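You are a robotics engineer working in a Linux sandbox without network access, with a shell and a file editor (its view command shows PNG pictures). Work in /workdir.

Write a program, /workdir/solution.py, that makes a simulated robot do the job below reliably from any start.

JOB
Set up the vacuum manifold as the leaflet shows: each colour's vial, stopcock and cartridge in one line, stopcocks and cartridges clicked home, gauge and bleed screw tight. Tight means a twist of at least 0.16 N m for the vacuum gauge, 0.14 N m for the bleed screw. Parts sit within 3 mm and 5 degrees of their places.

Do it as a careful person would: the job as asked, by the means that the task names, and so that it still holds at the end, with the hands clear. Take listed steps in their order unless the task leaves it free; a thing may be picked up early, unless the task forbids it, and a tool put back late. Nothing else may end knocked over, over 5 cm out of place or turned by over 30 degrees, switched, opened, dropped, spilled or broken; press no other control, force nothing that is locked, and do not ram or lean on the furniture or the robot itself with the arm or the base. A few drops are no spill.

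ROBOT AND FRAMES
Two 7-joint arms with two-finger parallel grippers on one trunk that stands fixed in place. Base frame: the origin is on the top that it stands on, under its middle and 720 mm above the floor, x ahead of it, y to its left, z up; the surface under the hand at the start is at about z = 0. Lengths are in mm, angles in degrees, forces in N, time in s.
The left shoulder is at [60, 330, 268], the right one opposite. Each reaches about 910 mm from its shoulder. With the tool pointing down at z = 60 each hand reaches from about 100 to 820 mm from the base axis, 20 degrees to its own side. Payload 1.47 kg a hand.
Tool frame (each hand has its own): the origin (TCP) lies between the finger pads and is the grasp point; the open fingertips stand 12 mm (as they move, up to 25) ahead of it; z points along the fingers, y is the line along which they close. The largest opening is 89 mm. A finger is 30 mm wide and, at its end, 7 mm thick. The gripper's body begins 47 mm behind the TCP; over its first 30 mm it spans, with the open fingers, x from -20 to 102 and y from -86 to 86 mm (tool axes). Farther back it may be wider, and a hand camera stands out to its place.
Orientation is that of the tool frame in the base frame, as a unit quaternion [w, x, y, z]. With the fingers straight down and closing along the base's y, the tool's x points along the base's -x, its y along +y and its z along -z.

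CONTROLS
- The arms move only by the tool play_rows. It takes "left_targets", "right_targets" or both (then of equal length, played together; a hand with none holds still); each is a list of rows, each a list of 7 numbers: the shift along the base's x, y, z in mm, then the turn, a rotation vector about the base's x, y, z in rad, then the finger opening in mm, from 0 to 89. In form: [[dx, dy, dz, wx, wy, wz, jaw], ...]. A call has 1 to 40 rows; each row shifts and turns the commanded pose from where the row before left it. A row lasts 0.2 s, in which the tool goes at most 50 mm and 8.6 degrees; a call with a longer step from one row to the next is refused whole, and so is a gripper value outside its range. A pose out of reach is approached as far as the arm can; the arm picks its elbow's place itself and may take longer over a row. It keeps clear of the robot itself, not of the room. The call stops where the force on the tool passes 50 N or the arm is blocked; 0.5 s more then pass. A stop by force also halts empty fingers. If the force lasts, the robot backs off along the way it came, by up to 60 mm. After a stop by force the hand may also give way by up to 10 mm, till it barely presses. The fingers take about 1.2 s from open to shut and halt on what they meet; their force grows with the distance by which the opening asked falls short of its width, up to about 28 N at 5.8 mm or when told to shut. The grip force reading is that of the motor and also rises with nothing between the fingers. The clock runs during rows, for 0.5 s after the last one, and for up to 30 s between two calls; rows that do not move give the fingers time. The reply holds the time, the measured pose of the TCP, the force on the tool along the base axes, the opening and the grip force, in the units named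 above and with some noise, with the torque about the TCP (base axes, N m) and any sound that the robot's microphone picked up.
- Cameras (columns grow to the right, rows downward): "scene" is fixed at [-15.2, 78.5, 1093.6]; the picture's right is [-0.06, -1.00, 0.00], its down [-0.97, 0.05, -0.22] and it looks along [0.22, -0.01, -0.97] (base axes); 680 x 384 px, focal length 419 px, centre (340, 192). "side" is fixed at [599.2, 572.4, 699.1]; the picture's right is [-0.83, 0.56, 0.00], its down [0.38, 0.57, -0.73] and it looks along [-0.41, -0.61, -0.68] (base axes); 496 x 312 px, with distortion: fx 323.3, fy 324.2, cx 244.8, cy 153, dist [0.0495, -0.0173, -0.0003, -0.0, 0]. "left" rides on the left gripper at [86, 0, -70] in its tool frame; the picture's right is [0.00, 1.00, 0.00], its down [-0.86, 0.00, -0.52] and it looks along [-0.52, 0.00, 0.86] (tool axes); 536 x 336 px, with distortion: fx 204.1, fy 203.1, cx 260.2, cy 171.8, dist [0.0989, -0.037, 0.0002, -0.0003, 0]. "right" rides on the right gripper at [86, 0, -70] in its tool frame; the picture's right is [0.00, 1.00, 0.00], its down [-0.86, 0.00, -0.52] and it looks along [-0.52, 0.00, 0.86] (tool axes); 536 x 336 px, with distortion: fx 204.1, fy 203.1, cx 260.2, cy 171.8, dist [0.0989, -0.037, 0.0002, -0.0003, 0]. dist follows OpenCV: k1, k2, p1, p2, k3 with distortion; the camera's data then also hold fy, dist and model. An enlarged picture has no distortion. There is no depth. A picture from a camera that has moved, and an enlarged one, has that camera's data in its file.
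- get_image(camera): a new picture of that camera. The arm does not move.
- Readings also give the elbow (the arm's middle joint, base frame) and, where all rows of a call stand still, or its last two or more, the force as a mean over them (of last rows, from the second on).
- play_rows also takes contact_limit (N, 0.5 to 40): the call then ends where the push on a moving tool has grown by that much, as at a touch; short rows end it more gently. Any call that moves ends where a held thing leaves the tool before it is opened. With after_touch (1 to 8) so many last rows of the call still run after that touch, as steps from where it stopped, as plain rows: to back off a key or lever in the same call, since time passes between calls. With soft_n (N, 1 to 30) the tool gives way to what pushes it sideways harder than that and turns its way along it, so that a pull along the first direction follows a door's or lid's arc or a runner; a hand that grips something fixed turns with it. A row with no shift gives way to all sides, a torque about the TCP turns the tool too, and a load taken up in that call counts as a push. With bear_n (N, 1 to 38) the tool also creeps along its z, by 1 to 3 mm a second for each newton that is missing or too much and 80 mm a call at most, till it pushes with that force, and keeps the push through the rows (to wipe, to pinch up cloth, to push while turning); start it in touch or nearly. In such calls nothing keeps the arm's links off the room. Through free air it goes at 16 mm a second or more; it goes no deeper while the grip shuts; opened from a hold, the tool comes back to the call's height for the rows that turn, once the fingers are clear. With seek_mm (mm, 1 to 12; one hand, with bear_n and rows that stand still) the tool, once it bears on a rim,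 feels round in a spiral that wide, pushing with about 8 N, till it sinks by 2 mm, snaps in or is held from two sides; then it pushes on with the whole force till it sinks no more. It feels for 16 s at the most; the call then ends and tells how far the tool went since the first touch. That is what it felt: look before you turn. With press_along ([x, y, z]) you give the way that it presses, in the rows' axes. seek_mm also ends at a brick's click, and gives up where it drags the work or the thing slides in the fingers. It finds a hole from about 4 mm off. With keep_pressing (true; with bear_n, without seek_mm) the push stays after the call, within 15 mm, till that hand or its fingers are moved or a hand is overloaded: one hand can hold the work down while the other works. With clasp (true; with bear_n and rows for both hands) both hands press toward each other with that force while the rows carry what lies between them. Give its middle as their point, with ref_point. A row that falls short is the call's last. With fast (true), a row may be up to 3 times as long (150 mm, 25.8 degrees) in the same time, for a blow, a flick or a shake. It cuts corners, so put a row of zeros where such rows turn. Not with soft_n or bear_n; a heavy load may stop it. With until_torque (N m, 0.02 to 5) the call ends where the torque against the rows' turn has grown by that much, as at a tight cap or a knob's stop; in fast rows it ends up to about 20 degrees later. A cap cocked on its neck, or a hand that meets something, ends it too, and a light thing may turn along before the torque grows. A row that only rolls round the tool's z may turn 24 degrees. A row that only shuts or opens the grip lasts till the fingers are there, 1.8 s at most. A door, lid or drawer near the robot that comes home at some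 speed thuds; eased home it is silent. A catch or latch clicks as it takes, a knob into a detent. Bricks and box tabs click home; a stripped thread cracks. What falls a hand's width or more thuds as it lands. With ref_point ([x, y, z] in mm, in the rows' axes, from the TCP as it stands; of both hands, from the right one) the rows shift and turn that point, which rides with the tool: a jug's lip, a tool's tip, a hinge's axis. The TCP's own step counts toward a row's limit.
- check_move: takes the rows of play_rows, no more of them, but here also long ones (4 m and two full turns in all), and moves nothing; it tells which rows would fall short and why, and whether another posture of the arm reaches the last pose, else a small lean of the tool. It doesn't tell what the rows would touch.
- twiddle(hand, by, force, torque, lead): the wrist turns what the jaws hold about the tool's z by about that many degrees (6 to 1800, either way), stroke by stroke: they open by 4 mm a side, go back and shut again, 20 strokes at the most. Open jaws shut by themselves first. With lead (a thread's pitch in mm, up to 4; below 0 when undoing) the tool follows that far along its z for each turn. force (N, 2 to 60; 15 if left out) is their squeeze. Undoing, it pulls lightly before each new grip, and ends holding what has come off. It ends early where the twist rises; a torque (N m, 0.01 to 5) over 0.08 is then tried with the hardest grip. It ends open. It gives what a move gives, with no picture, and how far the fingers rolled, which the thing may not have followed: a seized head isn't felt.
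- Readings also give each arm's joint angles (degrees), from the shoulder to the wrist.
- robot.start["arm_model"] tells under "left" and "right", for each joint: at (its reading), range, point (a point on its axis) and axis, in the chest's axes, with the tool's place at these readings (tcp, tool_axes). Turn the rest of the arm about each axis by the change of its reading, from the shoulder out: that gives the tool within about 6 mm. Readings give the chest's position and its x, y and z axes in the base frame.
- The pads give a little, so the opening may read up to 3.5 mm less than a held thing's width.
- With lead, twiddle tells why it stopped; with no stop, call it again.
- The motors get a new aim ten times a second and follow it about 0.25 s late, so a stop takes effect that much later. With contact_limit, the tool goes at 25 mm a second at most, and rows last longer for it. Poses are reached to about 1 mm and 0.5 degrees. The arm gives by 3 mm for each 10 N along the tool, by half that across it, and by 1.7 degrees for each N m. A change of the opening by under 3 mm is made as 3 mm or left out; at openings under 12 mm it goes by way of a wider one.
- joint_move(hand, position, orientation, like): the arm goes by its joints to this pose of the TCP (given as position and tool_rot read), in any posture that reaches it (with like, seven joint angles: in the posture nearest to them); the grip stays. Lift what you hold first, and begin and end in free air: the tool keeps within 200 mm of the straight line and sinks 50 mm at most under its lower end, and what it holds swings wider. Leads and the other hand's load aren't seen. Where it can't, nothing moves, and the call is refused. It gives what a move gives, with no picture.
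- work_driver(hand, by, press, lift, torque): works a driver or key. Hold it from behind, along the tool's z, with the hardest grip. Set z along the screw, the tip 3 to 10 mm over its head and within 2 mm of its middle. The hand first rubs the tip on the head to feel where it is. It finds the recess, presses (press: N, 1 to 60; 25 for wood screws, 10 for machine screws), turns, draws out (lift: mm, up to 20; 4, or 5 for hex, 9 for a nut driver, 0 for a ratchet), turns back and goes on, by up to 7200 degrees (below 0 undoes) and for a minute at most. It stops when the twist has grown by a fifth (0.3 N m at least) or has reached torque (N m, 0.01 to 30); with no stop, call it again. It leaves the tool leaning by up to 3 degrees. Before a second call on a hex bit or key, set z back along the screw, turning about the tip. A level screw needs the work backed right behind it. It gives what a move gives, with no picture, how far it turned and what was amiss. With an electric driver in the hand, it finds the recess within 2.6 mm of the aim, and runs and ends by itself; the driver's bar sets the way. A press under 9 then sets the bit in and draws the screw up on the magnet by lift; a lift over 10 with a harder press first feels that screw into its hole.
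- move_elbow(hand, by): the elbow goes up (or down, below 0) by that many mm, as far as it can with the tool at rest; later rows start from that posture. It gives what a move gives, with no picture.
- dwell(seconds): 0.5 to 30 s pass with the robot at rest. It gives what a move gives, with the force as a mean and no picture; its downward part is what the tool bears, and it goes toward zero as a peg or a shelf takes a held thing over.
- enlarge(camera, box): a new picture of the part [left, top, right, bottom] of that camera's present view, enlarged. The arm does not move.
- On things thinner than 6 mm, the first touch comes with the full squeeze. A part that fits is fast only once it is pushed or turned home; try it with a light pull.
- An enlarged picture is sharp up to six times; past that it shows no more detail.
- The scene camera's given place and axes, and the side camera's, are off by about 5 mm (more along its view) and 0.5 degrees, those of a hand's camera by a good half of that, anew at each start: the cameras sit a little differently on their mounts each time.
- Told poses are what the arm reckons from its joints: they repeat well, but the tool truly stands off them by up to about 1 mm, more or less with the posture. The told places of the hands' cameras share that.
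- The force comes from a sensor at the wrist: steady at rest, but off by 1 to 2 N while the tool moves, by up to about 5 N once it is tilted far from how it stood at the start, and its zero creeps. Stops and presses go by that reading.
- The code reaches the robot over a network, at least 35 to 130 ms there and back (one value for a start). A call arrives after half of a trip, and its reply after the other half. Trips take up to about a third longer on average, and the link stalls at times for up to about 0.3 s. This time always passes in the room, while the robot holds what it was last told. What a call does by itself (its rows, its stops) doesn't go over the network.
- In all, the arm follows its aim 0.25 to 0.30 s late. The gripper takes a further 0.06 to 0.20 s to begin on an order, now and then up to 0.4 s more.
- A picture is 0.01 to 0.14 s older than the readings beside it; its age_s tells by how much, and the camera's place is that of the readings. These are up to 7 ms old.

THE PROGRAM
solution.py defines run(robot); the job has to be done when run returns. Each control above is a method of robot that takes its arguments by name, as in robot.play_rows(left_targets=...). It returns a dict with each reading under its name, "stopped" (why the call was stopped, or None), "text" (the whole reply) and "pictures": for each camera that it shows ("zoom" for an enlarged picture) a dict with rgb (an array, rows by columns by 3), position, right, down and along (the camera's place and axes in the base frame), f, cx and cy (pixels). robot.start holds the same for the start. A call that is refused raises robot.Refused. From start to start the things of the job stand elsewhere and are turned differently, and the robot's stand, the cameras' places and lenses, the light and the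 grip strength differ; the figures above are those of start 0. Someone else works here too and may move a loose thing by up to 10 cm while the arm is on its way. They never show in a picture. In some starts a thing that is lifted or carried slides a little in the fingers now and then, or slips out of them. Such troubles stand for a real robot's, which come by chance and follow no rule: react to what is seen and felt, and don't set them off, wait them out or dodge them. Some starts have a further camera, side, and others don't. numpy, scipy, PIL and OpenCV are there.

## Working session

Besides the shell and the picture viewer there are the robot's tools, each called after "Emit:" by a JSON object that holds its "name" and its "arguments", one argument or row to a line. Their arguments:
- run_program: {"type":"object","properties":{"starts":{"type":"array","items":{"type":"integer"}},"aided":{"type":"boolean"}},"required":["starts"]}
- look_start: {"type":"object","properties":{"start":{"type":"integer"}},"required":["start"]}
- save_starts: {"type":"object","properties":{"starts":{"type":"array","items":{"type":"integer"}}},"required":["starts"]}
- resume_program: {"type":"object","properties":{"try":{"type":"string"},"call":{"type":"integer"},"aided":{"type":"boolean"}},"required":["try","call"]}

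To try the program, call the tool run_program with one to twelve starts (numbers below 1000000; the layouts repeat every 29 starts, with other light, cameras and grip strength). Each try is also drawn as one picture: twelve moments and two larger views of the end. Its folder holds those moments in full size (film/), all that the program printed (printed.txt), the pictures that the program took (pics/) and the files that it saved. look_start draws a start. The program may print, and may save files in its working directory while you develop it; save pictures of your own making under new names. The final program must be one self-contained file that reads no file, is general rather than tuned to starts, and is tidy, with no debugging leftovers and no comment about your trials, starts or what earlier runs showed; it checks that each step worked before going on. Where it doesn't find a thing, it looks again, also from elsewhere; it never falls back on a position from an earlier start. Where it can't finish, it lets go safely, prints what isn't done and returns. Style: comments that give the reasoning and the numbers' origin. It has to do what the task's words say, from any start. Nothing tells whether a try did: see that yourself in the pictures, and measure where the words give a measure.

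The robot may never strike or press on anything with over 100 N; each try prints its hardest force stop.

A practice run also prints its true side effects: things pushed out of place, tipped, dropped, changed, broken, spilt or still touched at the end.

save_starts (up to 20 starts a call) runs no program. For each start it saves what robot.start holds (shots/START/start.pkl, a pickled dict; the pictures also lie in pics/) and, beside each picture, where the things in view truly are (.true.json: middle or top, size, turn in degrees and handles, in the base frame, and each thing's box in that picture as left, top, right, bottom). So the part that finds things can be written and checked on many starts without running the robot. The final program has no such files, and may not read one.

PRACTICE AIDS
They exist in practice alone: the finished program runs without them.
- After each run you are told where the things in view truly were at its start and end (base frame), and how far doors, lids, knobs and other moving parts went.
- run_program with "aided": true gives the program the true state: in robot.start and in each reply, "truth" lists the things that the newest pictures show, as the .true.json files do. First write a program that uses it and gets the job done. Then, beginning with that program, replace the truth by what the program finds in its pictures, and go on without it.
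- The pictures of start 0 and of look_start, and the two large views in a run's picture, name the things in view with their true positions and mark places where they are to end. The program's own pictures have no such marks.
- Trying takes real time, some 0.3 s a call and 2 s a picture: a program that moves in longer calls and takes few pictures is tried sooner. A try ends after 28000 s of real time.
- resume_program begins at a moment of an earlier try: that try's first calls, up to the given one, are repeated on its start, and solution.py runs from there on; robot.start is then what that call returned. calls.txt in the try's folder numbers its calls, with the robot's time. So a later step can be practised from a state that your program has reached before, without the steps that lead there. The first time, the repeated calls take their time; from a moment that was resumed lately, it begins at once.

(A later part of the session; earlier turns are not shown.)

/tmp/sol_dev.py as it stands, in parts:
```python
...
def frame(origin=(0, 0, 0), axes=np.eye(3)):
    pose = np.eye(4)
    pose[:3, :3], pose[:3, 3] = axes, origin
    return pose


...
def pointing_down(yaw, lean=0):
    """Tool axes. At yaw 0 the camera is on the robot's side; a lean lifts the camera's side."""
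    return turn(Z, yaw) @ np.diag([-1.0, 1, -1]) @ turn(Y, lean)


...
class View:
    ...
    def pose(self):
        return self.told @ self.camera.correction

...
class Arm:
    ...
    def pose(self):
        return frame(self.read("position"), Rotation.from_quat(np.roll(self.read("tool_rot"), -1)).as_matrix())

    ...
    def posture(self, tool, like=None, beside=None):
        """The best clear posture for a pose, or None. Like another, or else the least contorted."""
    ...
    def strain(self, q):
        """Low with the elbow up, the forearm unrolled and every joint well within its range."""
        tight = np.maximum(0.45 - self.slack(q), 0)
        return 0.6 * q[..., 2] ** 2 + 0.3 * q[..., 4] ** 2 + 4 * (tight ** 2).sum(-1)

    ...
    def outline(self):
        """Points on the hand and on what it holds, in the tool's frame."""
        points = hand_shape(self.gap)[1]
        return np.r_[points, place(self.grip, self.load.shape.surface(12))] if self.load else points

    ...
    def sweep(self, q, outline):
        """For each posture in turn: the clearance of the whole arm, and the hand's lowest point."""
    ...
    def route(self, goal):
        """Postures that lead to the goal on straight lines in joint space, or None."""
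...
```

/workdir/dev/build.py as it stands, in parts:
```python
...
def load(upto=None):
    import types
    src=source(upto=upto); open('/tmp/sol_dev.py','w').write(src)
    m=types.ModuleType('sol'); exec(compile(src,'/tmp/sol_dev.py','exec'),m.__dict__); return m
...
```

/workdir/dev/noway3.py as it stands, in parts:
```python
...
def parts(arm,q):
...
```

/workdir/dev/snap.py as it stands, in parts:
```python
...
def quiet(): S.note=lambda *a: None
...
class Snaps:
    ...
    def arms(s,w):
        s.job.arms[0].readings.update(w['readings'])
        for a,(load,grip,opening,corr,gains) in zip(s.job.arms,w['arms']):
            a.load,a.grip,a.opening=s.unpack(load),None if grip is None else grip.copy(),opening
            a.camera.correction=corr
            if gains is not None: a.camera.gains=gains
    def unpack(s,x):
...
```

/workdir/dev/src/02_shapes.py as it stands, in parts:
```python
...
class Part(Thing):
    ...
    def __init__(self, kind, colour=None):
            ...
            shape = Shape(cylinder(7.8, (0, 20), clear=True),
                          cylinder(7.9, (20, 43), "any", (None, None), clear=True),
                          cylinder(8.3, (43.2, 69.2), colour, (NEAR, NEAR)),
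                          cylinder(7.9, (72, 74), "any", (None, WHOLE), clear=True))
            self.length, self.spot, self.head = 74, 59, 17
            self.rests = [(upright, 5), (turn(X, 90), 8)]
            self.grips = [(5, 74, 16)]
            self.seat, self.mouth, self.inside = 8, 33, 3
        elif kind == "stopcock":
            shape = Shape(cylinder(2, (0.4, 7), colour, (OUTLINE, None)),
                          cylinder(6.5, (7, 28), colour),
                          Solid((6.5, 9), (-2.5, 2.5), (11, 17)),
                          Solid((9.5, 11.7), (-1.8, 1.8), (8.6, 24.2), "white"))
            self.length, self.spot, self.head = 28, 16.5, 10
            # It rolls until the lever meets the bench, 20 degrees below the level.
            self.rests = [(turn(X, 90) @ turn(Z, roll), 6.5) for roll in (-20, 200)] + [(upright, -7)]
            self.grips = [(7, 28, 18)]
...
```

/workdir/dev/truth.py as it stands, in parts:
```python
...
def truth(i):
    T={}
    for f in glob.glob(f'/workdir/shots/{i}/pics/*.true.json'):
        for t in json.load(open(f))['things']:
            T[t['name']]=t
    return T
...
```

```bash
cd /workdir && grep -n "other arm\|arms would\|the other" runs/01[4567]_*/log.txt | cut -c1-330 | head -20; cat dev/noway.py | head -40
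```

```text
runs/015_start32/log.txt:72:   . left check_move ['left hand would fall short: row 5, 6, 7, 8 (row 5: the arm would meet the other arm; short by 19.0 mm and 0.0 degrees; no clear posture reaches the last pose from here; it does with the tool turned by [-8.0, 29.0, 0.0] degrees about the base axes)']
runs/015_start32/log.txt:75:   . left check_move ['left hand would fall short: row 6, 7, 8 (row 6: the arm would meet the other arm; short by 4.0 mm and 1.0 degrees; no clear posture reaches the last pose from here; it does with the tool turned by [-15.0, 0.0, 0.0] degrees about the base axes)']
runs/015_start44/log.txt:21:   . right check_move ['right hand would fall short: row 6, 7, 8 (row 6: the arm would meet the other arm; short by 16.0 mm and 4.0 degrees; no clear posture reaches the last pose from here)']
runs/015_start44/log.txt:24:   . right check_move ['right hand would fall short: row 8 (row 8: the arm would meet the other arm; short by 10.0 mm and 3.0 degrees; no clear posture reaches the last pose from here; it does with the tool turned by [-4.0, 14.0, 0.0] degrees about the base axes)']
runs/015_start44/log.txt:26:   . right check_move ['right hand would fall short: row 8 (row 8: the arm would meet the other arm; short by 9.0 mm and 6.0 degrees; no clear posture reaches the last pose from here; it does with the tool turned by [8.0, 13.0, 0.0] degrees about the base axes)']
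runs/015_start46/log.txt:20:   . right check_move ['right hand would fall short: row 8 (row 8: the arm would meet the other arm; short by 9.0 mm and 2.0 degrees; no clear posture reaches the last pose from here; it does with the tool turned by [-8.0, 13.0, 0.0] degrees about the base axes)']
runs/015_start48/log.txt:64:   . left check_move ['left hand would fall short: row 8 (row 8: the arm would meet the other arm; short by 27.0 mm and 1.0 degrees; no clear posture reaches the last pose from here; it does with the tool turned by [-13.0, -8.0, 0.0] degrees about the base axes)']
runs/015_start52/log.txt:104:   . left check_move ['left hand would fall short: row 8 (row 8: the arm would meet the other arm; short by 17.0 mm and 0.0 degrees; no clear posture reaches the last pose from here; it does with the tool turned by [-7.0, 13.0, 0.0] degrees about the base axes)']
runs/015_start52/log.txt:106:   . left check_move ['left hand would fall short: row 8 (row 8: the arm would meet the other arm; short by 26.0 mm and 6.0 degrees; no clear posture reaches the last pose from here; it does with the tool turned by [-15.0, 0.0, 0.0] degrees about the base axes)']
runs/015_start52/log.txt:109:   . left check_move ['left hand would fall short: row 5, 6, 7, 8 (row 5: the arm would meet the other arm; short by 8.0 mm and 11.0 degrees; no clear posture reaches the last pose from here; it does with the tool turned by [-15.0, 0.0, 0.0] degrees about the base axes)']
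runs/015_start52/log.txt:111:   . left check_move ['left hand would fall short: row 2, 3, 4, 5, 6, 7, 8 (row 2: the arm would meet the other arm; short by 4.0 mm and 1.0 degrees; no clear posture reaches the last pose from here)']
runs/015_start55/log.txt:20:   . right check_move ['right hand would fall short: row 8 (row 8: the arm would meet the other arm; short by 11.0 mm and 3.0 degrees; no clear posture reaches the last pose from here; it does with the tool turned by [-8.0, 13.0, 0.0] degrees about the base axes)']
runs/015_start55/log.txt:22:   . right check_move ['right hand would fall short: row 8 (row 8: the arm would meet the other arm; short by 3.0 mm and 2.0 degrees; no clear posture reaches the last pose from here; it does with the tool turned by [-7.0, 12.0, -6.0] degrees about the base axes)']
runs/015_start55/log.txt:25:   . right check_move ['right hand would fall short: row 7, 8 (row 7: the arm would meet the other arm; short by 12.0 mm and 4.0 degrees; no clear posture reaches the last pose from here; it does with the tool turned by [-7.0, 13.0, 0.0] degrees about the base axes)']
runs/016_start0/log.txt:601:   . right check_move ['right hand would fall short: row 8 (row 8: the arm would meet the other arm; short by 48.0 mm and 14.0 degrees; no clear posture reaches the last pose from here; it does with the tool turned by [16.0, 25.0, 0.0] degrees about the base axes)']
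runs/016_start1/log.txt:19:   . right check_move ['right hand would fall short: row 8 (row 8: the arm would meet the other arm; short by 9.0 mm and 2.0 degrees; no clear posture reaches the last pose from here; it does with the tool turned by [-7.0, 13.0, 0.0] degrees about the base axes)']
runs/016_start2/log.txt:19:   . right check_move ['right hand would fall short: row 8 (row 8: the arm would meet the other arm; short by 12.0 mm and 3.0 degrees; no clear posture reaches the last pose from here; it does with the tool turned by [-7.0, 13.0, 0.0] degrees about the base axes)']
runs/016_start2/log.txt:20:   . right check_move ['right hand would fall short: row 8 (row 8: the arm would meet the other arm; short by 5.0 mm and 2.0 degrees; no clear posture reaches the last pose from here; it does with the tool turned by [-7.0, 12.0, -6.0] degrees about the base axes)']
runs/016_start2/log.txt:22:   . right check_move ['right hand would fall short: row 6, 7, 8 (row 6: the arm would meet the other arm; short by 3.0 mm and 1.0 degrees; no clear posture reaches the last pose from here; it does with the tool turned by [-7.0, 13.0, 0.0] degrees about the base axes)']
runs/017_start0/log.txt:358:SETBACK the other hand didn't get the yellow vial right
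from snap import *
quiet()
for d in sys.argv[1:]:
    R=Snaps(d)
    for k in R.find('travel'):
        f,a,kw=R.load(k); arm=f.__self__; q=a[0]
        tool,balls=arm.forward(q); pts=S.place(tool,arm.outline())
        ob=arm.other.forward(arm.other.joints)[1]
        dd=S.norm(balls[:,None]-ob)-arm.RADII[:,None]-arm.RADII; i,j=np.unravel_index(dd.argmin(),dd.shape)
        hd=S.norm(pts[:,None]-ob)-arm.RADII
        print(d,k,arm.name,tool[:3,3].round(),'balls %.0f (%d,%d)'%(dd.min(),i,j),'hand-balls %.0f (%d)'%(hd.min(),hd.min(0).argmin()),'hand-base %.0f'%arm.other.base.distance(pts).min(),'balls-base %.0f'%(arm.other.base.distance(balls)-arm.RADII).min(),'other q',np.degrees(arm.other.joints).round(), arm.other.pose[:3,3].round())
```

```bash
cd /workdir && python - <<'EOF'
import sys
sys.path.insert(0,'/workdir/dev')
from noway3 import *
R=Snaps('018_start64')
f,a,kw=R.load(71); arm=f.__self__.other
print(parts(arm,arm.joints))
spot = arm.shoulder * (1, 1, 0) + (170, arm.side * 380, 400)
options = [arm.posture(S.frame(spot, S.pointing_down(yaw))) for yaw in range(0, 360, 45)]
options = sorted((q for q in options if q is not None), key=lambda q: np.abs(q - arm.joints).max() + arm.strain(q))
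for q in options[:3]:
    print(parts(arm,q))
    t=time.time(); print(arm.route(q),time.time()-t)
q=options[0]
qs=np.linspace(arm.joints,q,20)
for qq,(g,l) in zip(qs,arm.sweep(qs,arm.outline())): print('%.0f %.0f'%(g,l),parts(arm,qq))
EOF
```

```text
tcp [328.1 112.1 229.1] z [ 0.   0.7 -0.7] q [  39.   11.   -4.  120. -109.  -40.   71.] | room 28 col 235 own 214 floor 176 othercol 175 other 217 | hand-room 72.2 vacuum gauge hand-other 60 low 201
tcp [ 230.  -710.1  400. ] z [ 0. -0. -1.] q [-67. -10.   1. 100.   0.  91. 114.] | room 28 col 292 own 242 floor 176 othercol 786 other 456 | hand-room 309.6 base hand-other 906 low 375
None 2.9973223209381104
tcp [ 230.  -710.1  400. ] z [-0.  0. -1.] q [-67. -10.   1. 100.   0.  91.  24.] | room 28 col 292 own 242 floor 176 othercol 786 other 456 | hand-room 332.5 base hand-other 912 low 375
None 2.7344248294830322
tcp [ 230.  -710.1  400. ] z [-0.  0. -1.] q [-60. -10.  -5. 100.  -1.  91. -20.] | room 28 col 292 own 242 floor 176 othercol 786 other 457 | hand-room 332.4 base hand-other 912 low 375
None 2.470897912979126
25 201 tcp [328.1 112.1 229.1] z [ 0.   0.7 -0.7] q [  39.   11.   -4.  120. -109.  -40.   71.] | room 28 col 235 own 214 floor 176 othercol 175 other 217 | hand-room 72.2 vacuum gauge hand-other 60 low 201
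25 221 tcp [409.9  96.  249.5] z [ 0.2  0.7 -0.6] q [  34.   10.   -4.  119. -103.  -34.   73.] | room 28 col 237 own 215 floor 176 othercol 253 other 239 | hand-room 105.0 vacuum gauge hand-other 103 low 221
25 245 tcp [489.   61.4 272.2] z [ 0.4  0.7 -0.6] q [ 28.   9.  -3. 118. -97. -27.  76.] | room 28 col 240 own 217 floor 176 othercol 324 other 271 | hand-room 97.9 leaflet hand-other 179 low 245
25 269 tcp [560.8   9.3 295.9] z [ 0.6  0.6 -0.6] q [ 22.   8.  -3. 117. -91. -20.  78.] | room 28 col 243 own 219 floor 176 othercol 393 other 314 | hand-room 42.9 leaflet hand-other 314 low 269
19 293 tcp [621.3 -58.  319.5] z [ 0.8  0.4 -0.5] q [ 17.   7.  -3. 116. -86. -13.  80.] | room 28 col 246 own 220 floor 176 othercol 451 other 365 | hand-room 18.9 wall hand-other 394 low 293
-25 315 tcp [ 667.1 -137.1  341.7] z [ 0.8  0.2 -0.5] q [ 11.   6.  -3. 115. -80.  -6.  82.] | room 28 col 248 own 222 floor 176 othercol 494 other 420 | hand-room -24.5 wall hand-other 472 low 315
-51 334 tcp [ 696.3 -224.1  361.6] z [ 0.9  0.  -0.5] q [  6.   5.  -2. 114. -74.   1.  85.] | room 28 col 251 own 223 floor 176 othercol 540 other 472 | hand-room -50.9 wall hand-other 539 low 334
-66 349 tcp [ 707.9 -314.4  378.5] z [ 0.9 -0.2 -0.5] q [  0.   3.  -2. 113. -69.   8.  87.] | room 28 col 254 own 225 floor 176 othercol 586 other 490 | hand-room -66.2 wall hand-other 609 low 349
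-62 361 tcp [ 702.3 -403.6  391.6] z [ 0.8 -0.3 -0.5] q [ -5.   2.  -2. 112. -63.  15.  89.] | room 28 col 257 own 226 floor 176 othercol 625 other 491 | hand-room -61.9 wall hand-other 681 low 361
-39 369 tcp [ 680.7 -487.6  401. ] z [ 0.7 -0.5 -0.5] q [-11.   1.  -2. 111. -57.  22.  91.] | room 28 col 260 own 228 floor 176 othercol 651 other 491 | hand-room -39.4 wall hand-other 750 low 369
-4 373 tcp [ 645.8 -563.   406.5] z [ 0.6 -0.6 -0.6] q [-17.  -0.  -2. 109. -51.  28.  94.] | room 28 col 263 own 229 floor 176 othercol 674 other 489 | hand-room -4.2 wall hand-other 802 low 373
25 374 tcp [ 600.4 -627.   408.6] z [ 0.4 -0.6 -0.6] q [-22.  -1.  -1. 108. -46.  35.  96.] | room 28 col 266 own 231 floor 176 othercol 696 other 487 | hand-room 31.0 wall hand-other 849 low 374
25 373 tcp [ 548.1 -678.   407.8] z [ 0.3 -0.7 -0.7] q [-28.  -2.  -1. 107. -40.  42.  98.] | room 28 col 269 own 232 floor 176 othercol 715 other 485 | hand-room 77.0 wall hand-other 891 low 373
25 369 tcp [ 492.4 -715.3  405. ] z [ 0.2 -0.6 -0.8] q [-33.  -4.  -1. 106. -34.  49. 100.] | room 28 col 272 own 234 floor 176 othercol 732 other 482 | hand-room 130.5 wall hand-other 921 low 369
25 366 tcp [ 436.5 -739.3  401.1] z [ 0.1 -0.6 -0.8] q [-39.  -5.  -1. 105. -28.  56. 103.] | room 28 col 276 own 235 floor 176 othercol 747 other 478 | hand-room 182.9 wall hand-other 938 low 366
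25 363 tcp [ 383.3 -750.9  397.1] z [-0.  -0.5 -0.9] q [-44.  -6.  -0. 104. -23.  63. 105.] | room 28 col 279 own 236 floor 176 othercol 759 other 474 | hand-room 232.4 wall hand-other 943 low 363
25 361 tcp [ 335.  -751.8  394.1] z [-0.1 -0.4 -0.9] q [-50.  -7.  -0. 103. -17.  70. 107.] | room 28 col 282 own 238 floor 176 othercol 769 other 469 | hand-room 277.3 wall hand-other 942 low 361
25 362 tcp [ 292.9 -743.9  393.1] z [-0.1 -0.2 -1. ] q [-55.  -8.   0. 102. -11.  77. 109.] | room 28 col 286 own 239 floor 176 othercol 777 other 465 | hand-room 317.4 wall hand-other 936 low 362
25 367 tcp [ 257.9 -729.4  394.9] z [-0.1 -0.1 -1. ] q [-61.  -9.   0. 101.  -6.  84. 112.] | room 28 col 289 own 240 floor 176 othercol 782 other 460 | hand-room 329.7 base hand-other 922 low 367
25 375 tcp [ 230.  -710.1  400. ] z [ 0. -0. -1.] q [-67. -10.   1. 100.   0.  91. 114.] | room 28 col 292 own 242 floor 176 othercol 786 other 456 | hand-room 309.6 base hand-other 906 low 375
```

```bash
cd /workdir && for s in 58 59 60 62 64 65 66 67; do echo "=== $s"; awk '/^SET (vacuum|bleed)/{p=1} /^CONFIRM|^SETBACK/{if(p)print; p=0} p' runs/018_start$s/log.txt | grep -v "joint\|^@\|took" | grep -v "play_  \[" | grep -v "contact_limit" | sed 's/; the commanded pose.*//; s/the fingers rolled//; s/grip \[\[/G[[/' | cut -c1-250 | head -30; done 2>&1 | head -150
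```

```text
=== 58
SET vacuum gauge right [[273.4, 164.4, 151.0] z[-0.003, 0.0, -1.0] x[-1.0, -0.0, 0.0]] cost 0.0
track manifold lid 0.67 [[278.9, 59.8, 86.0] z[-0.0, -0.0, 1.0] x[0.0, -1.0, -0.0]] moved 0.82 pic #221 err [-1.1, -0.2, 0.0] tilt 0/0 yaw -90.0
fit_grip vacuum gauge 1 0.49 tip,top moved [[1.03, -0.24, 4.56], [2.54, -0.32, 4.6]] G[[0.9, -0.2, 52.1] z[0.044, -0.002, -0.999] x[0.0, -1.0, 0.0]] pic #222 err [-3.1, 0.4, 4.5] tilt 2/0 yaw -169.0
fit_grip vacuum gauge 2 0.75 tip,top moved [[-1.08, -0.11, 4.89], [-3.08, -0.23, 4.86]] G[[-0.2, -0.3, 57.0] z[-0.01, -0.005, -1.0] x[0.0, -1.0, 0.01]] pic #225 err [-1.2, -0.0, -0.6] tilt 1/0 yaw -169.0
   . 345.3 #230 r play_ {'bear_n': 5, 'soft_n': 2} [271.5, 165.7, 163.3] F [0.2, -1.1, 5.0] gap 39.2 
  light gauge [0.11, 0.48, 2.86]
   . 426.0 #233 r twidd {'by': 1440, 'force': 15, 'torque': 0.22, 'lead': 1.2} [269.1, 171.5, 168.5] F [0.4, -0.1, -0.2] gap 0.0 ['fingers rolled: 1072.0', 'strokes: 7', 'stopped: the grip shut on nothing']
   . 428.1 #234 r twidd {'by': 1440, 'force': 15, 'torque': 0.22, 'lead': 1.2} [268.8, 171.6, 168.6] F [-0.1, 0.2, -0.1] gap 0.0 ['fingers rolled: 0.0', 'strokes: 0', 'stopped: the jaws are shut, and hold nothing']
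   . 430.2 #235 r twidd {'by': 1440, 'force': 15, 'torque': 0.22, 'lead': 1.2} [268.8, 171.6, 168.6] F [-0.1, 0.3, 0.2] gap 0.0 ['fingers rolled: 0.0', 'strokes: 0', 'stopped: the jaws are shut, and hold nothing']
SETBACK the vacuum gauge doesn't come tight
SET vacuum gauge left [[272.6, 164.8, 150.7] z[-0.012, -0.004, -1.0] x[-1.0, -0.0, 0.01]] cost 0.0
track manifold lid 0.07 [[283.2, 49.5, 86.0] z[-0.0, -0.0, 1.0] x[-0.03, -1.0, -0.0]] moved 11.12 pic #296 err [3.2, -9.5, -25.0] tilt 0/31 yaw -97.0
find_line manifold lid 0.22 [[295.4, 40.1, 86.0] z[0.0, 0.0, 1.0] x[-0.19, -0.98, 0.0]]
find_line manifold lid 0.2 [[290.7, 209.5, 86.0] z[-0.0, -0.0, 1.0] x[0.13, 0.99, 0.0]]
find_line manifold lid 0.21 [[290.4, 224.9, 86.0] z[-0.0, -0.0, 1.0] x[0.14, 0.99, 0.0]]
find_line manifold lid 0.21 [[269.2, 60.9, 86.0] z[0.0, 0.0, 1.0] x[-0.07, -1.0, 0.0]]
SETBACK the manifold lid can't be found
SET vacuum gauge left [[272.7, 164.8, 150.7] z[-0.004, 0.012, -1.0] x[-0.0, 1.0, 0.01]] cost 0.0
track manifold lid 0.06 [[276.3, 61.3, 86.0] z[0.0, -0.0, 1.0] x[0.07, -1.0, -0.0]] moved 3.08 pic #349 err [33.3, -179.7, 20.0] tilt 0/29 yaw 105.0
find_line manifold lid 0.33 [[245.3, 247.0, 86.0] z[-0.0, 0.0, 1.0] x[-0.19, 0.98, -0.0]]
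find_line manifold lid 0.17 [[271.2, 32.2, 86.0] z[0.0, 0.0, 1.0] x[-0.03, -1.0, 0.0]]
find_line manifold lid 0.18 [[303.2, 2.1, 86.0] z[0.0, 0.0, 1.0] x[0.02, -1.0, 0.0]]
find_line manifold lid 0.15 [[271.8, 55.8, 86.0] z[0.0, 0.0, 1.0] x[0.03, -1.0, 0.0]]
SETBACK the manifold lid can't be found
=== 59
SET vacuum gauge right [[323.2, 314.1, 151.4] z[-0.004, -0.001, -1.0] x[-0.0, 1.0, -0.0]] cost 0.0
track manifold lid 0.5 [[329.9, 210.7, 86.0] z[-0.0, 0.0, 1.0] x[0.0, -1.0, 0.0]] moved 0.98 pic #221 err [-0.1, -0.3, 0.0] tilt 0/0 yaw -90.0
fit_grip vacuum gauge 1 0.87 tip,top moved [[0.7, 0.08, 0.42], [-0.0, 0.02, 0.43]] G[[1.4, 0.2, 48.3] z[-0.02, -0.006, -1.0] x[0.71, 0.7, -0.02]] pic #222 err [-0.5, 0.8, -0.2] tilt 1/0 yaw 134.0
   . 337.7 #226 r play_ {'bear_n': 5, 'soft_n': 2} [324.0, 316.0, 154.0] F [-1.0, -0.9, 4.1] gap 40.0 
  light gauge [-0.1, 0.74, 2.17]
   . 414.3 #230 r twidd {'by': 1440, 'force': 15, 'torque': 0.22, 'lead': 1.2} [323.7, 316.3, 151.1] F [-0.1, 0.2, -0.2] gap 59.7 ['fingers rolled: 1031.0', 'strokes: 8', 'stopped: the twist at the wrist rose to the torque asked for']
track vacuum gauge 0.86 [[324.6, 316.0, 103.5] z[-0.0, 0.0, 1.0] x[0.7, 0.72, -0.0]] moved 0.88 pic #232 err [0.6, -0.0, -0.3] tilt 0/0 yaw 138.0
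CONFIRM vacuum gauge True
SET bleed screw left [[324.1, 105.5, 145.5] z[-0.004, 0.006, -1.0] x[-0.0, 1.0, 0.01]] cost 0.0
track manifold lid 0.65 [[331.0, 209.7, 86.0] z[0.0, 0.0, 1.0] x[0.0, -1.0, 0.0]] moved 1.46 pic #253 err [-0.0, -0.3, 0.0] tilt 0/0 yaw -90.0
fit_grip bleed screw 1 0.77 tip,top moved [[1.8, 0.77, 0.9], [0.23, 0.51, 0.93]] G[[1.7, 0.9, 42.9] z[-0.046, -0.012, -0.999] x[0.96, 0.26, -0.05]] pic #254 err [0.9, 0.6, -0.8] tilt 3/0 yaw 28.0
   . 460.5 #258 l play_ {'bear_n': 5, 'soft_n': 2} [325.2, 104.8, 151.4] F [-1.6, 1.0, 5.7] gap 24.8 
  light bleed [0.35, 0.05, 4.96]
   . 465.8 #259 l play_ {'bear_n': 9, 'seek_mm': 4} [323.8, 104.0, 151.3] F [0.8, -0.3, 1.4] gap 24.8 ['the left tool went since the first touch: [-1.3, -0.9, -0.1]', 'stopped in row 10 (left hand): it sank and bears again, or is held from two sides
  seek bleed [-0.82, -0.74, 4.86]
   . 529.7 #260 l twidd {'by': 1440, 'force': 15, 'torque': 0.2, 'lead': 1.2} [323.7, 104.9, 144.7] F [0.3, -0.2, 0.6] gap 37.2 ['fingers rolled: 1210.0', 'strokes: 7']
   . 591.7 #261 l twidd {'by': 1440, 'force': 15, 'torque': 0.2, 'lead': 1.2} [323.8, 105.0, 141.3] F [0.5, -0.2, 0.7] gap 37.2 ['fingers rolled: 880.0', 'strokes: 6']
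   . 613.9 #262 l twidd {'by': 1440, 'force': 15, 'torque': 0.2, 'lead': 1.2} [323.6, 105.0, 141.6] F [0.6, -0.1, 0.7] gap 36.0 ['fingers rolled: 41.0', 'strokes: 2', 'stopped: the twist at the wrist rose to the torque asked for']
track bleed screw 0.82 [[324.4, 104.4, 103.5] z[-0.0, 0.0, 1.0] x[0.27, 0.96, -0.0]] moved 0.72 pic #264 err [0.4, -0.6, 0.5] tilt 0/0 yaw 33.0
CONFIRM bleed screw True
=== 60
SET vacuum gauge left [[323.8, 314.8, 150.7] z[-0.001, -0.002, -1.0] x[-0.0, 1.0, -0.0]] cost 0.0
track manifold lid 0.49 [[330.3, 211.1, 86.0] z[-0.0, 0.0, 1.0] x[0.0, -1.0, 0.0]] moved 0.96 pic #225 err [0.3, 1.1, 0.0] tilt 0/0 yaw -90.0
fit_grip vacuum gauge 1 0.86 tip,top moved [[0.68, -0.09, 0.37], [-0.05, -0.08, 0.38]] G[[1.1, -0.0, 47.6] z[-0.021, -0.001, -1.0] x[-0.26, -0.97, 0.01]] pic #226 err [-0.3, 0.6, -1.0] tilt 1/0 yaw 81.0
   . 340.9 #230 l play_ {'bear_n': 5, 'soft_n': 2} [324.3, 315.7, 153.2] F [-2.9, 0.5, 7.1] gap 39.6 
  light gauge [0.22, -0.21, 2.11]
   . 419.8 #234 l twidd {'by': 1440, 'force': 15, 'torque': 0.22, 'lead': 1.2} [323.8, 316.6, 151.1] F [0.1, -0.1, 0.0] gap 58.8 ['fingers rolled: 1071.0', 'strokes: 8', 'stopped: the twist at the wrist rose to the torque asked for']
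track vacuum gauge 0.87 [[324.1, 316.0, 103.5] z[-0.0, 0.0, 1.0] x[-0.97, -0.24, -0.0]] moved 0.09 pic #236 err [0.1, 0.0, -0.3] tilt 0/0 yaw 87.0
CONFIRM vacuum gauge True
SET bleed screw left [[324.5, 105.9, 146.6] z[0.001, 0.006, -1.0] x[0.0, -1.0, -0.01]] cost 0.0
track manifold lid 0.6 [[329.8, 210.5, 86.0] z[0.0, -0.0, 1.0] x[0.0, -1.0, -0.0]] moved 0.79 pic #255 err [-0.2, 0.5, 0.0] tilt 0/0 yaw -90.0
fit_grip bleed screw 1 0.81 tip,top moved [[0.23, 0.25, 0.05], [-0.06, 0.21, 0.05]] G[[0.3, 0.3, 43.2] z[-0.016, -0.003, -1.0] x[-0.5, -0.86, 0.01]] pic #256 err [0.1, -0.5, -0.5] tilt 1/0 yaw 117.0
   . 454.1 #260 l play_ {'bear_n': 5, 'soft_n': 2} [324.4, 104.0, 152.4] F [-0.3, -1.0, 3.7] gap 24.8 
  light bleed [0.06, -1.03, 5.74]
   . 459.7 #261 l play_ {'bear_n': 9, 'seek_mm': 4} [323.2, 102.5, 152.1] F [0.5, 0.4, 0.6] gap 24.8 ['the left tool went since the first touch: [-1.2, -1.4, -0.1]', 'stopped in row 10 (left hand): it sank and bears again, or is held from two sides
  seek bleed [-1.09, -1.98, 5.45]
   . 523.8 #262 l twidd {'by': 1440, 'force': 15, 'torque': 0.2, 'lead': 1.2} [324.0, 103.0, 148.6] F [-0.2, 0.2, 0.1] gap 37.7 ['fingers rolled: 1010.0', 'strokes: 7']
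   . 584.8 #263 l twidd {'by': 1440, 'force': 15, 'torque': 0.2, 'lead': 1.2} [323.5, 104.0, 146.1] F [0.2, -0.3, 0.2] gap 37.2 ['fingers rolled: 900.0', 'strokes: 6']
   . 619.6 #264 l twidd {'by': 1440, 'force': 15, 'torque': 0.2, 'lead': 1.2} [322.8, 104.0, 145.7] F [-0.1, 0.2, 0.1] gap 36.4 ['fingers rolled: 231.0', 'strokes: 4', 'stopped: the twist at the wrist rose to the torque asked for']
track bleed screw 0.84 [[324.7, 103.9, 103.5] z[-0.0, 0.0, 1.0] x[0.86, 0.51, 0.0]] moved 1.63 pic #266 err [0.7, -0.1, 0.5] tilt 0/0 yaw 118.0
CONFIRM bleed screw True
=== 62
SET vacuum gauge right [[323.9, 116.0, 150.3] z[-0.001, 0.006, -1.0] x[-0.0, 1.0, 0.01]] cost 0.0
track manifold lid 0.44 [[329.8, 11.3, 86.0] z[0.0, 0.0, 1.0] x[0.0, -1.0, 0.0]] moved 0.41 pic #233 err [-0.2, 1.3, 0.0] tilt 0/0 yaw -90.0
fit_grip vacuum gauge 1 0.91 tip,top moved [[0.69, 0.2, 0.52], [0.3, 0.73, 0.52]] G[[0.3, 0.2, 47.3] z[-0.004, 0.013, -1.0] x[-0.97, -0.26, 0.0]] pic #234 err [0.2, 0.6, -1.5] tilt 1/1 yaw 70.0
   . 381.8 #238 r play_ {'bear_n': 5, 'soft_n': 2} [323.0, 116.8, 152.6] F [-0.2, 0.9, 4.1] gap 40.0 
  light gauge [0.41, 0.63, 1.78]
   . 459.4 #242 r twidd {'by': 1440, 'force': 15, 'torque': 0.22, 'lead': 1.2} [321.9, 116.9, 153.0] F [-0.2, -0.1, -0.1] gap 59.3 ['fingers rolled: 1038.0', 'strokes: 8', 'stopped: the twist at the wrist rose to the torque asked for']
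track vacuum gauge 0.89 [[323.7, 116.2, 103.5] z[-0.0, 0.0, 1.0] x[-0.28, -0.96, 0.0]] moved 0.13 pic #244 err [0.7, 0.2, -0.3] tilt 0/0 yaw 75.0
CONFIRM vacuum gauge True
SET bleed screw right [[323.8, -94.0, 148.1] z[-0.0, -0.002, -1.0] x[-0.0, 1.0, -0.0]] cost 0.0
track manifold lid 0.62 [[330.0, 10.9, 86.0] z[0.0, -0.0, 1.0] x[0.01, -1.0, -0.0]] moved 0.41 pic #263 err [-0.0, 0.9, -0.0] tilt 0/0 yaw -90.0
fit_grip bleed screw 1 0.88 tip,top moved [[3.94, 0.1, -0.49], [2.09, 0.29, -0.43]] G[[4.2, 0.1, 44.1] z[-0.064, 0.006, -0.998] x[-0.96, -0.26, 0.06]] pic #264 err [-0.1, 3.1, 0.6] tilt 3/1 yaw 103.0
   . 505.3 #268 r play_ {'bear_n': 5, 'soft_n': 2} [324.4, -95.0, 153.6] F [-1.9, -1.9, 5.2] gap 24.4 
  light bleed [0.02, 0.63, 5.8]
   . 522.2 #269 r play_ {'bear_n': 9, 'seek_mm': 4} [323.6, -94.7, 152.9] F [-0.6, -5.7, 9.7] gap 23.9 ['the right tool went since the first touch: [-0.8, 0.3, -0.8]']
  seek bleed [-0.61, 0.75, 5.1]
   . 590.6 #273 r twidd {'by': 1440, 'force': 15, 'torque': 0.2, 'lead': 1.2} [323.2, -95.4, 153.4] F [0.3, -0.2, 0.1] gap 36.4 ['fingers rolled: 1110.0', 'strokes: 7']
   . 655.0 #274 r twidd {'by': 1440, 'force': 15, 'torque': 0.2, 'lead': 1.2} [323.5, -95.1, 152.3] F [0.4, -0.5, 0.0] gap 36.4 ['fingers rolled: 940.0', 'strokes: 6']
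   . 679.5 #275 r twidd {'by': 1440, 'force': 15, 'torque': 0.2, 'lead': 1.2} [323.7, -95.1, 151.9] F [0.3, -0.7, 0.4] gap 37.2 ['fingers rolled: 108.0', 'strokes: 3', 'stopped: the twist at the wrist rose to the torque asked for']
track bleed screw 0.85 [[325.4, -96.7, 103.5] z[-0.0, 0.0, 1.0] x[-0.26, -0.97, 0.0]] moved 2.69 pic #277 err [1.4, 0.3, 0.5] tilt 0/0 yaw 106.0
CONFIRM bleed screw True
=== 64
SET bleed screw right [[325.0, -144.6, 145.7] z[0.0, -0.003, -1.0] x[0.0, 1.0, -0.0]] cost 0.0
track manifold lid 0.62 [[329.6, -38.5, 86.0] z[0.0, -0.0, 1.0] x[0.0, -1.0, -0.0]] moved 2.02 pic #234 err [-1.4, 0.5, -0.0] tilt 0/0 yaw -90.0
fit_grip bleed screw 1 0.76 tip,top moved [[0.85, -0.33, 0.45], [0.13, -0.48, 0.46]] G[[0.7, -0.3, 42.7] z[-0.027, -0.005, -1.0] x[0.25, 0.97, -0.01]] pic #235 err [-0.6, 1.9, -0.5] tilt 2/1 yaw 78.0
   . 371.3 #239 r play_ {'bear_n': 5, 'soft_n': 2} [324.5, -143.3, 151.4] F [-0.3, -2.1, 5.8] gap 24.4 
  light bleed [0.31, -0.17, 5.23]
   . 376.2 #240 r play_ {'bear_n': 9, 'seek_mm': 4} [324.0, -144.5, 151.1] F [-0.5, 0.6, -0.1] gap 24.4 ['the right tool went since the first touch: [-0.4, -1.4, -0.4]', 'stopped in row 10 (right hand): it sank and bears again, or is held from two si
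  seek bleed [-0.25, -0.95, 4.93]
   . 440.1 #241 r twidd {'by': 1440, 'force': 15, 'torque': 0.2, 'lead': 1.2} [322.7, -145.8, 148.2] F [0.0, -0.1, -0.5] gap 37.3 ['fingers rolled: 1160.0', 'strokes: 7']
   . 501.8 #242 r twidd {'by': 1440, 'force': 15, 'torque': 0.2, 'lead': 1.2} [322.8, -146.0, 145.9] F [-0.3, -0.6, -0.5] gap 36.3 ['fingers rolled: 900.0', 'strokes: 6']
   . 525.7 #243 r twidd {'by': 1440, 'force': 15, 'torque': 0.2, 'lead': 1.2} [323.3, -146.3, 145.7] F [-0.2, -0.3, -0.5] gap 36.3 ['fingers rolled: 86.0', 'strokes: 3', 'stopped: the twist at the wrist rose to the torque asked for']
track bleed screw 0.86 [[324.4, -146.6, 103.5] z[-0.0, 0.0, 1.0] x[0.97, 0.25, 0.0]] moved 3.18 pic #245 err [1.4, 0.4, 0.4] tilt 0/0 yaw 78.0
CONFIRM bleed screw False
SET vacuum gauge left [[324.2, 66.6, 150.7] z[-0.001, -0.006, -1.0] x[-1.0, -0.0, 0.0]] cost 0.0
track manifold lid 0.69 [[328.7, -41.2, 86.0] z[0.0, 0.0, 1.0] x[0.01, -1.0, 0.0]] moved 2.86 pic #266 err [-0.3, -0.2, 0.0] tilt 0/0 yaw -90.0
fit_grip vacuum gauge 1 0.85 tip,top moved [[0.47, -0.3, 0.23], [-0.15, -0.66, 0.24]] G[[1.1, -0.1, 47.4] z[-0.016, -0.016, -1.0] x[-0.97, 0.25, 0.01]] pic #267 err [0.1, -1.2, -1.0] tilt 1/1 yaw 145.0
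   . 570.0 #271 l play_ {'bear_n': 5, 'soft_n': 2} [322.4, 65.2, 153.2] F [-0.7, 2.4, 5.1] gap 39.1 
  light gauge [-0.06, 0.6, 2.26]
   . 635.4 #275 l twidd {'by': 1440, 'force': 15, 'torque': 0.22, 'lead': 1.2} [322.0, 66.3, 151.3] F [0.4, -0.1, -0.5] gap 58.4 ['fingers rolled: 920.0', 'strokes: 6']
   . 661.0 #276 l twidd {'by': 1440, 'force': 15, 'torque': 0.22, 'lead': 1.2} [322.8, 66.2, 151.1] F [0.5, 0.0, -0.5] gap 58.9 ['fingers rolled: 134.0', 'strokes: 3', 'stopped: the twist at the wrist rose to the torque asked for']
track vacuum gauge 0.86 [[322.9, 65.3, 103.5] z[0.0, 0.0, 1.0] x[0.97, 0.25, -0.0]] moved 1.79 pic #278 err [0.9, -0.7, -0.3] tilt 0/0 yaw 150.0
CONFIRM vacuum gauge True
=== 65
SET vacuum gauge left [[323.5, 214.7, 150.8] z[-0.004, -0.001, -1.0] x[-1.0, -0.0, 0.0]] cost 0.0
track manifold lid 0.67 [[329.6, 110.3, 86.0] z[0.0, -0.0, 1.0] x[0.01, -1.0, -0.0]] moved 0.6 pic #219 err [-0.4, 0.3, 0.0] tilt 0/0 yaw -90.0
fit_grip vacuum gauge 1 0.62 tip,top moved [[0.47, 0.33, 0.89], [1.48, 0.36, 0.91]] G[[0.5, 0.4, 48.2] z[0.031, -0.0, -1.0] x[0.87, -0.5, 0.03]] pic #220 err [-0.8, 0.7, 1.8] tilt 2/0 yaw 170.0
   . 394.3 #224 l play_ {'bear_n': 5, 'soft_n': 2} [324.9, 215.8, 156.1] F [-0.3, 1.3, 3.4] gap 39.1 
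  light gauge [0.25, 0.74, 4.45]
   . 401.0 #225 l play_ {'bear_n': 9, 'seek_mm': 4} [321.0, 217.8, 157.7] F [3.6, -0.7, -0.8] gap 39.1 ['the left tool went since the first touch: [-4.1, 2.0, 1.4]', 'stopped in row 10 (left hand): it sank and bears again, or is held from two sides
  seek gauge [-2.3, 2.36, 6.02]
SETBACK the vacuum gauge didn't go in
SET vacuum gauge left [[323.1, 217.2, 151.6] z[0.001, -0.031, -1.0] x[0.01, -1.0, 0.03]] cost 0.0
track manifold lid 0.37 [[328.5, 112.0, 86.0] z[0.0, 0.0, 1.0] x[-0.02, -1.0, 0.0]] moved 2.1 pic #231 err [-1.5, 1.0, -3.0] tilt 0/5 yaw -91.0
fit_grip vacuum gauge 1 0.81 tip,top moved [[-2.66, 0.49, 1.47], [-0.28, 0.33, 1.62]] G[[-2.2, 0.9, 49.7] z[0.096, -0.005, -0.995] x[0.86, -0.5, 0.09]] pic #232 err [-0.5, -0.4, -0.5] tilt 4/3 yaw -100.0
fit_grip vacuum gauge 2 0.69 tip,top moved [[-1.98, -0.02, 1.86], [-2.93, -0.38, 1.79]] G[[-4.2, 0.8, 51.5] z[0.07, -0.014, -0.997] x[0.87, -0.5, 0.07]] pic #237 err [-0.5, 2.3, -1.5] tilt 2/3 yaw -100.0
   . 428.7 #244 l play_ {'bear_n': 5, 'soft_n': 2} [325.5, 217.7, 162.8] F [0.6, 1.5, 3.3] gap 39.1 
  light gauge [0.56, 0.91, 7.61]
   . 430.9 #245 l play_ {'bear_n': 9, 'seek_mm': 4} [323.7, 218.5, 156.1] F [-1.4, 1.1, 0.5] gap 39.1 ['the left tool went since the first touch: [-1.7, 1.1, -6.4]', 'stopped in row 9 (left hand): it sank and bears again, or is held from two sides
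  seek gauge [-1.38, 1.57, 0.91]
   . 499.3 #246 l twidd {'by': 1440, 'force': 15, 'torque': 0.22, 'lead': 1.2} [326.1, 223.5, 166.1] F [-0.5, -0.3, -0.5] gap 0.0 ['fingers rolled: 860.0', 'strokes: 6', 'stopped: the grip shut on nothing']
   . 501.4 #247 l twidd {'by': 1440, 'force': 15, 'torque': 0.22, 'lead': 1.2} [326.1, 223.5, 166.1] F [-0.2, -0.4, -0.1] gap 0.0 ['fingers rolled: 0.0', 'strokes: 0', 'stopped: the jaws are shut, and hold nothing']
   . 503.6 #248 l twidd {'by': 1440, 'force': 15, 'torque': 0.22, 'lead': 1.2} [326.1, 223.5, 166.1] F [-0.3, -0.3, -0.3] gap 0.0 ['fingers rolled: 0.0', 'strokes: 0', 'stopped: the jaws are shut, and hold nothing']
SETBACK the vacuum gauge doesn't come tight
SET bleed screw right [[320.0, 6.7, 146.9] z[-0.005, 0.005, -1.0] x[0.02, 1.0, 0.0]] cost 0.0
track manifold lid 0.63 [[330.3, 110.2, 86.0] z[0.0, 0.0, 1.0] x[0.01, -1.0, 0.0]] moved 2.58 pic #268 err [0.3, 0.2, 0.0] tilt 0/0 yaw -89.0
fit_grip bleed screw 1 0.81 tip,top moved [[1.41, -0.2, 0.57], [0.03, -0.16, 0.6]] G[[1.7, -0.0, 44.0] z[-0.041, -0.004, -0.999] x[0.97, -0.26, -0.04]] pic #269 err [-0.3, 1.0, -0.1] tilt 3/1 yaw -104.0
   . 542.8 #273 r play_ {'bear_n': 5, 'soft_n': 2} [325.9, 5.7, 152.6] F [0.2, -0.5, 4.8] gap 24.4 
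  light bleed [0.87, 0.61, 5.09]
   . 559.6 #274 r play_ {'bear_n': 9, 'seek_mm': 4} [329.9, 4.2, 152.2] F [-9.3, 8.1, 7.1] gap 23.9 ['the right tool went since the first touch: [4.2, -1.4, -0.3]']
  seek bleed [4.32, -0.58, 4.7]
   . 626.5 #278 r twidd {'by': 1440, 'force': 15, 'torque': 0.2, 'lead': 1.2} [326.7, 4.1, 148.0] F [-0.1, -0.1, 0.3] gap 36.3 ['fingers rolled: 1090.0', 'strokes: 7']
   . 688.0 #279 r twidd {'by': 1440, 'force': 15, 'torque': 0.2, 'lead': 1.2} [326.9, 3.4, 145.6] F [0.1, -0.1, 0.4] gap 36.3 ['fingers rolled: 900.0', 'strokes: 6']
   . 713.0 #280 r twidd {'by': 1440, 'force': 15, 'torque': 0.2, 'lead': 1.2} [325.9, 3.1, 144.7] F [0.1, -0.4, 0.2] gap 36.3 ['fingers rolled: 133.0', 'strokes: 3', 'stopped: the twist at the wrist rose to the torque asked for']
=== 66
SET vacuum gauge right [[323.9, 214.2, 150.7] z[-0.002, -0.0, -1.0] x[0.0, 1.0, -0.0]] cost 0.0
track manifold lid 0.49 [[329.5, 108.4, 86.0] z[0.0, 0.0, 1.0] x[-0.0, -1.0, 0.0]] moved 0.45 pic #256 err [-0.5, -0.6, 0.0] tilt 0/0 yaw -90.0
fit_grip vacuum gauge 1 0.9 tip,top moved [[-0.28, 0.2, -0.42], [-0.88, 0.1, -0.41]] G[[-0.5, 0.3, 46.8] z[-0.017, -0.005, -1.0] x[0.87, -0.5, -0.01]] pic #257 err [0.1, -0.1, -0.6] tilt 1/0 yaw 53.0
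   . 424.5 #261 r play_ {'bear_n': 5, 'soft_n': 2} [323.8, 215.9, 153.3] F [-1.9, -0.5, 4.6] gap 39.7 
  light gauge [-0.14, 1.3, 3.03]
   . 501.7 #265 r twidd {'by': 1440, 'force': 15, 'torque': 0.22, 'lead': 1.2} [323.8, 215.5, 150.5] F [0.0, -0.5, -0.2] gap 58.9 ['fingers rolled: 1050.0', 'strokes: 8', 'stopped: the twist at the wrist rose to the torque asked for']
track vacuum gauge 0.88 [[324.7, 215.0, 103.5] z[-0.0, 0.0, 1.0] x[-0.49, 0.87, -0.0]] moved 1.72 pic #267 err [0.7, -0.0, -0.3] tilt 0/0 yaw 63.0
CONFIRM vacuum gauge True
```

```bash
cd /workdir && python - <<'EOF'
import sys
sys.path.insert(0,'/workdir/dev')
from snap import *
quiet()
np.set_printoptions(precision=2,suppress=True,linewidth=200)
R=Snaps('018_start64'); R.load(68); print(R.truth['yellow stopcock'])
for s in (59,60,62,66,67):
    R=Snaps('018_start%d'%s)
    for k,sn in enumerate(R.snaps):
        if sn['name'] in('track','fit_grip'):
            if sn['name']=='track':
                t=R.unpack(sn['args'][0])
                if getattr(t,'kind','')!='stopcock' or t not in R.unpack(sn['world']['home']): continue
                R.arms(sn['world']); arm=min(R.job.arms,key=lambda a:abs(a.pose[1,3]-sn['world']['poses'][R.job.room.things.index(t)][1,3])+a.pose[2,3])
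                tr=sn['world']['truth']
                f,a,kw=R.load(k); f(*a,**kw)
                print(s,k,t.name,'after: tool yaw %.1f'%np.degrees(np.arctan2(arm.pose[1,0],arm.pose[0,0])),'truth',tr[t.name]['yaw'],'lid',tr.get('manifold lid',{}).get('yaw'),'fit lever %.1f'%(np.degrees(np.arctan2(t.pose[1,0],t.pose[0,0]))%360-270))
            else:
                R.arms(sn['world']); arm=R.unpack(sn['args'][0])
                if arm.load.kind=='stopcock' and arm.pose[2,2]<-0.9:
                    print(s,k,arm.load.name,'before: tool yaw %.1f'%np.degrees(np.arctan2(arm.pose[1,0],arm.pose[0,0])),'gap',arm.gap,'truth',sn['world']['truth'].get(arm.load.name,{}).get('yaw'))
EOF
```

```text
{'name': 'yellow stopcock', 'centre': [331.0, 198.0, 170.0], 'size': [13.0, 18.0, 28.0], 'yaw': 133.0, 'tilt': 48, 'foot_top_z': [153.0, 187.0]}
59 68 red stopcock before: tool yaw -90.0 gap 18.0 truth -74.0
59 69 red stopcock after: tool yaw -90.2 truth -73.0 lid -90.0 fit lever -90.2
59 79 green stopcock before: tool yaw -89.9 gap 18.4 truth -90.0
59 80 green stopcock after: tool yaw -90.2 truth -90.0 lid -90.0 fit lever -90.3
59 91 yellow stopcock before: tool yaw -90.1 gap 18.4 truth -92.0
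59 92 yellow stopcock after: tool yaw -90.0 truth -92.0 lid -90.0 fit lever -89.8
59 102 blue stopcock before: tool yaw -90.1 gap 18.4 truth -92.0
59 103 blue stopcock after: tool yaw -90.1 truth -92.0 lid -90.0 fit lever -90.6
60 76 red stopcock before: tool yaw -89.9 gap 12.7 truth -90.0
60 77 red stopcock after: tool yaw -89.8 truth -91.0 lid -90.0 fit lever -89.7
60 87 green stopcock before: tool yaw -89.8 gap 18.3 truth -92.0
60 88 green stopcock after: tool yaw -90.3 truth -92.0 lid -90.0 fit lever -89.7
60 99 yellow stopcock before: tool yaw -89.8 gap 18.3 truth -90.0
60 100 yellow stopcock after: tool yaw -89.5 truth -90.0 lid -90.0 fit lever -90.4
60 114 blue stopcock before: tool yaw 179.9 gap 12.7 truth -88.0
60 115 blue stopcock after: tool yaw 179.2 truth -78.0 lid -90.0 fit lever -84.6
62 75 yellow stopcock before: tool yaw -89.8 gap 18.5 truth -93.0
62 76 yellow stopcock after: tool yaw -89.8 truth -93.0 lid -90.0 fit lever -88.2
62 86 green stopcock before: tool yaw -89.5 gap 18.5 truth -95.0
62 87 green stopcock after: tool yaw -89.8 truth -95.0 lid -90.0 fit lever -89.4
62 103 blue stopcock before: tool yaw -89.4 gap 18.5 truth -94.0
62 104 blue stopcock after: tool yaw -89.5 truth -94.0 lid -90.0 fit lever -89.6
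62 125 red stopcock before: tool yaw -89.2 gap 18.5 truth -92.0
62 126 red stopcock after: tool yaw -89.4 truth -93.0 lid -90.0 fit lever -87.9
66 82 red stopcock before: tool yaw -90.2 gap 18.4 truth -93.0
66 83 red stopcock after: tool yaw -89.5 truth -94.0 lid -90.0 fit lever -89.2
66 93 green stopcock before: tool yaw -90.0 gap 18.4 truth -94.0
66 94 green stopcock after: tool yaw -90.3 truth -94.0 lid -90.0 fit lever -90.6
66 116 blue stopcock before: tool yaw -90.3 gap 18.4 truth -92.0
66 117 blue stopcock after: tool yaw -90.5 truth -93.0 lid -90.0 fit lever -90.1
66 127 yellow stopcock before: tool yaw -90.2 gap 18.4 truth -90.0
66 128 yellow stopcock after: tool yaw -90.6 truth -90.0 lid -90.0 fit lever -89.1
67 82 red stopcock before: tool yaw -89.8 gap 18.5 truth -92.0
67 83 red stopcock after: tool yaw -90.2 truth -92.0 lid -90.0 fit lever -88.4
67 93 blue stopcock before: tool yaw -89.9 gap 18.5 truth -94.0
67 94 blue stopcock after: tool yaw -90.0 truth -94.0 lid -90.0 fit lever -89.4
67 105 green stopcock before: tool yaw -179.7 gap 12.8 truth -90.0
67 106 green stopcock after: tool yaw 179.8 truth -91.0 lid -90.0 fit lever -90.8
67 117 yellow stopcock before: tool yaw -90.6 gap 18.5 truth -93.0
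67 118 yellow stopcock after: tool yaw -90.5 truth -93.0 lid -90.0 fit lever -89.7
```

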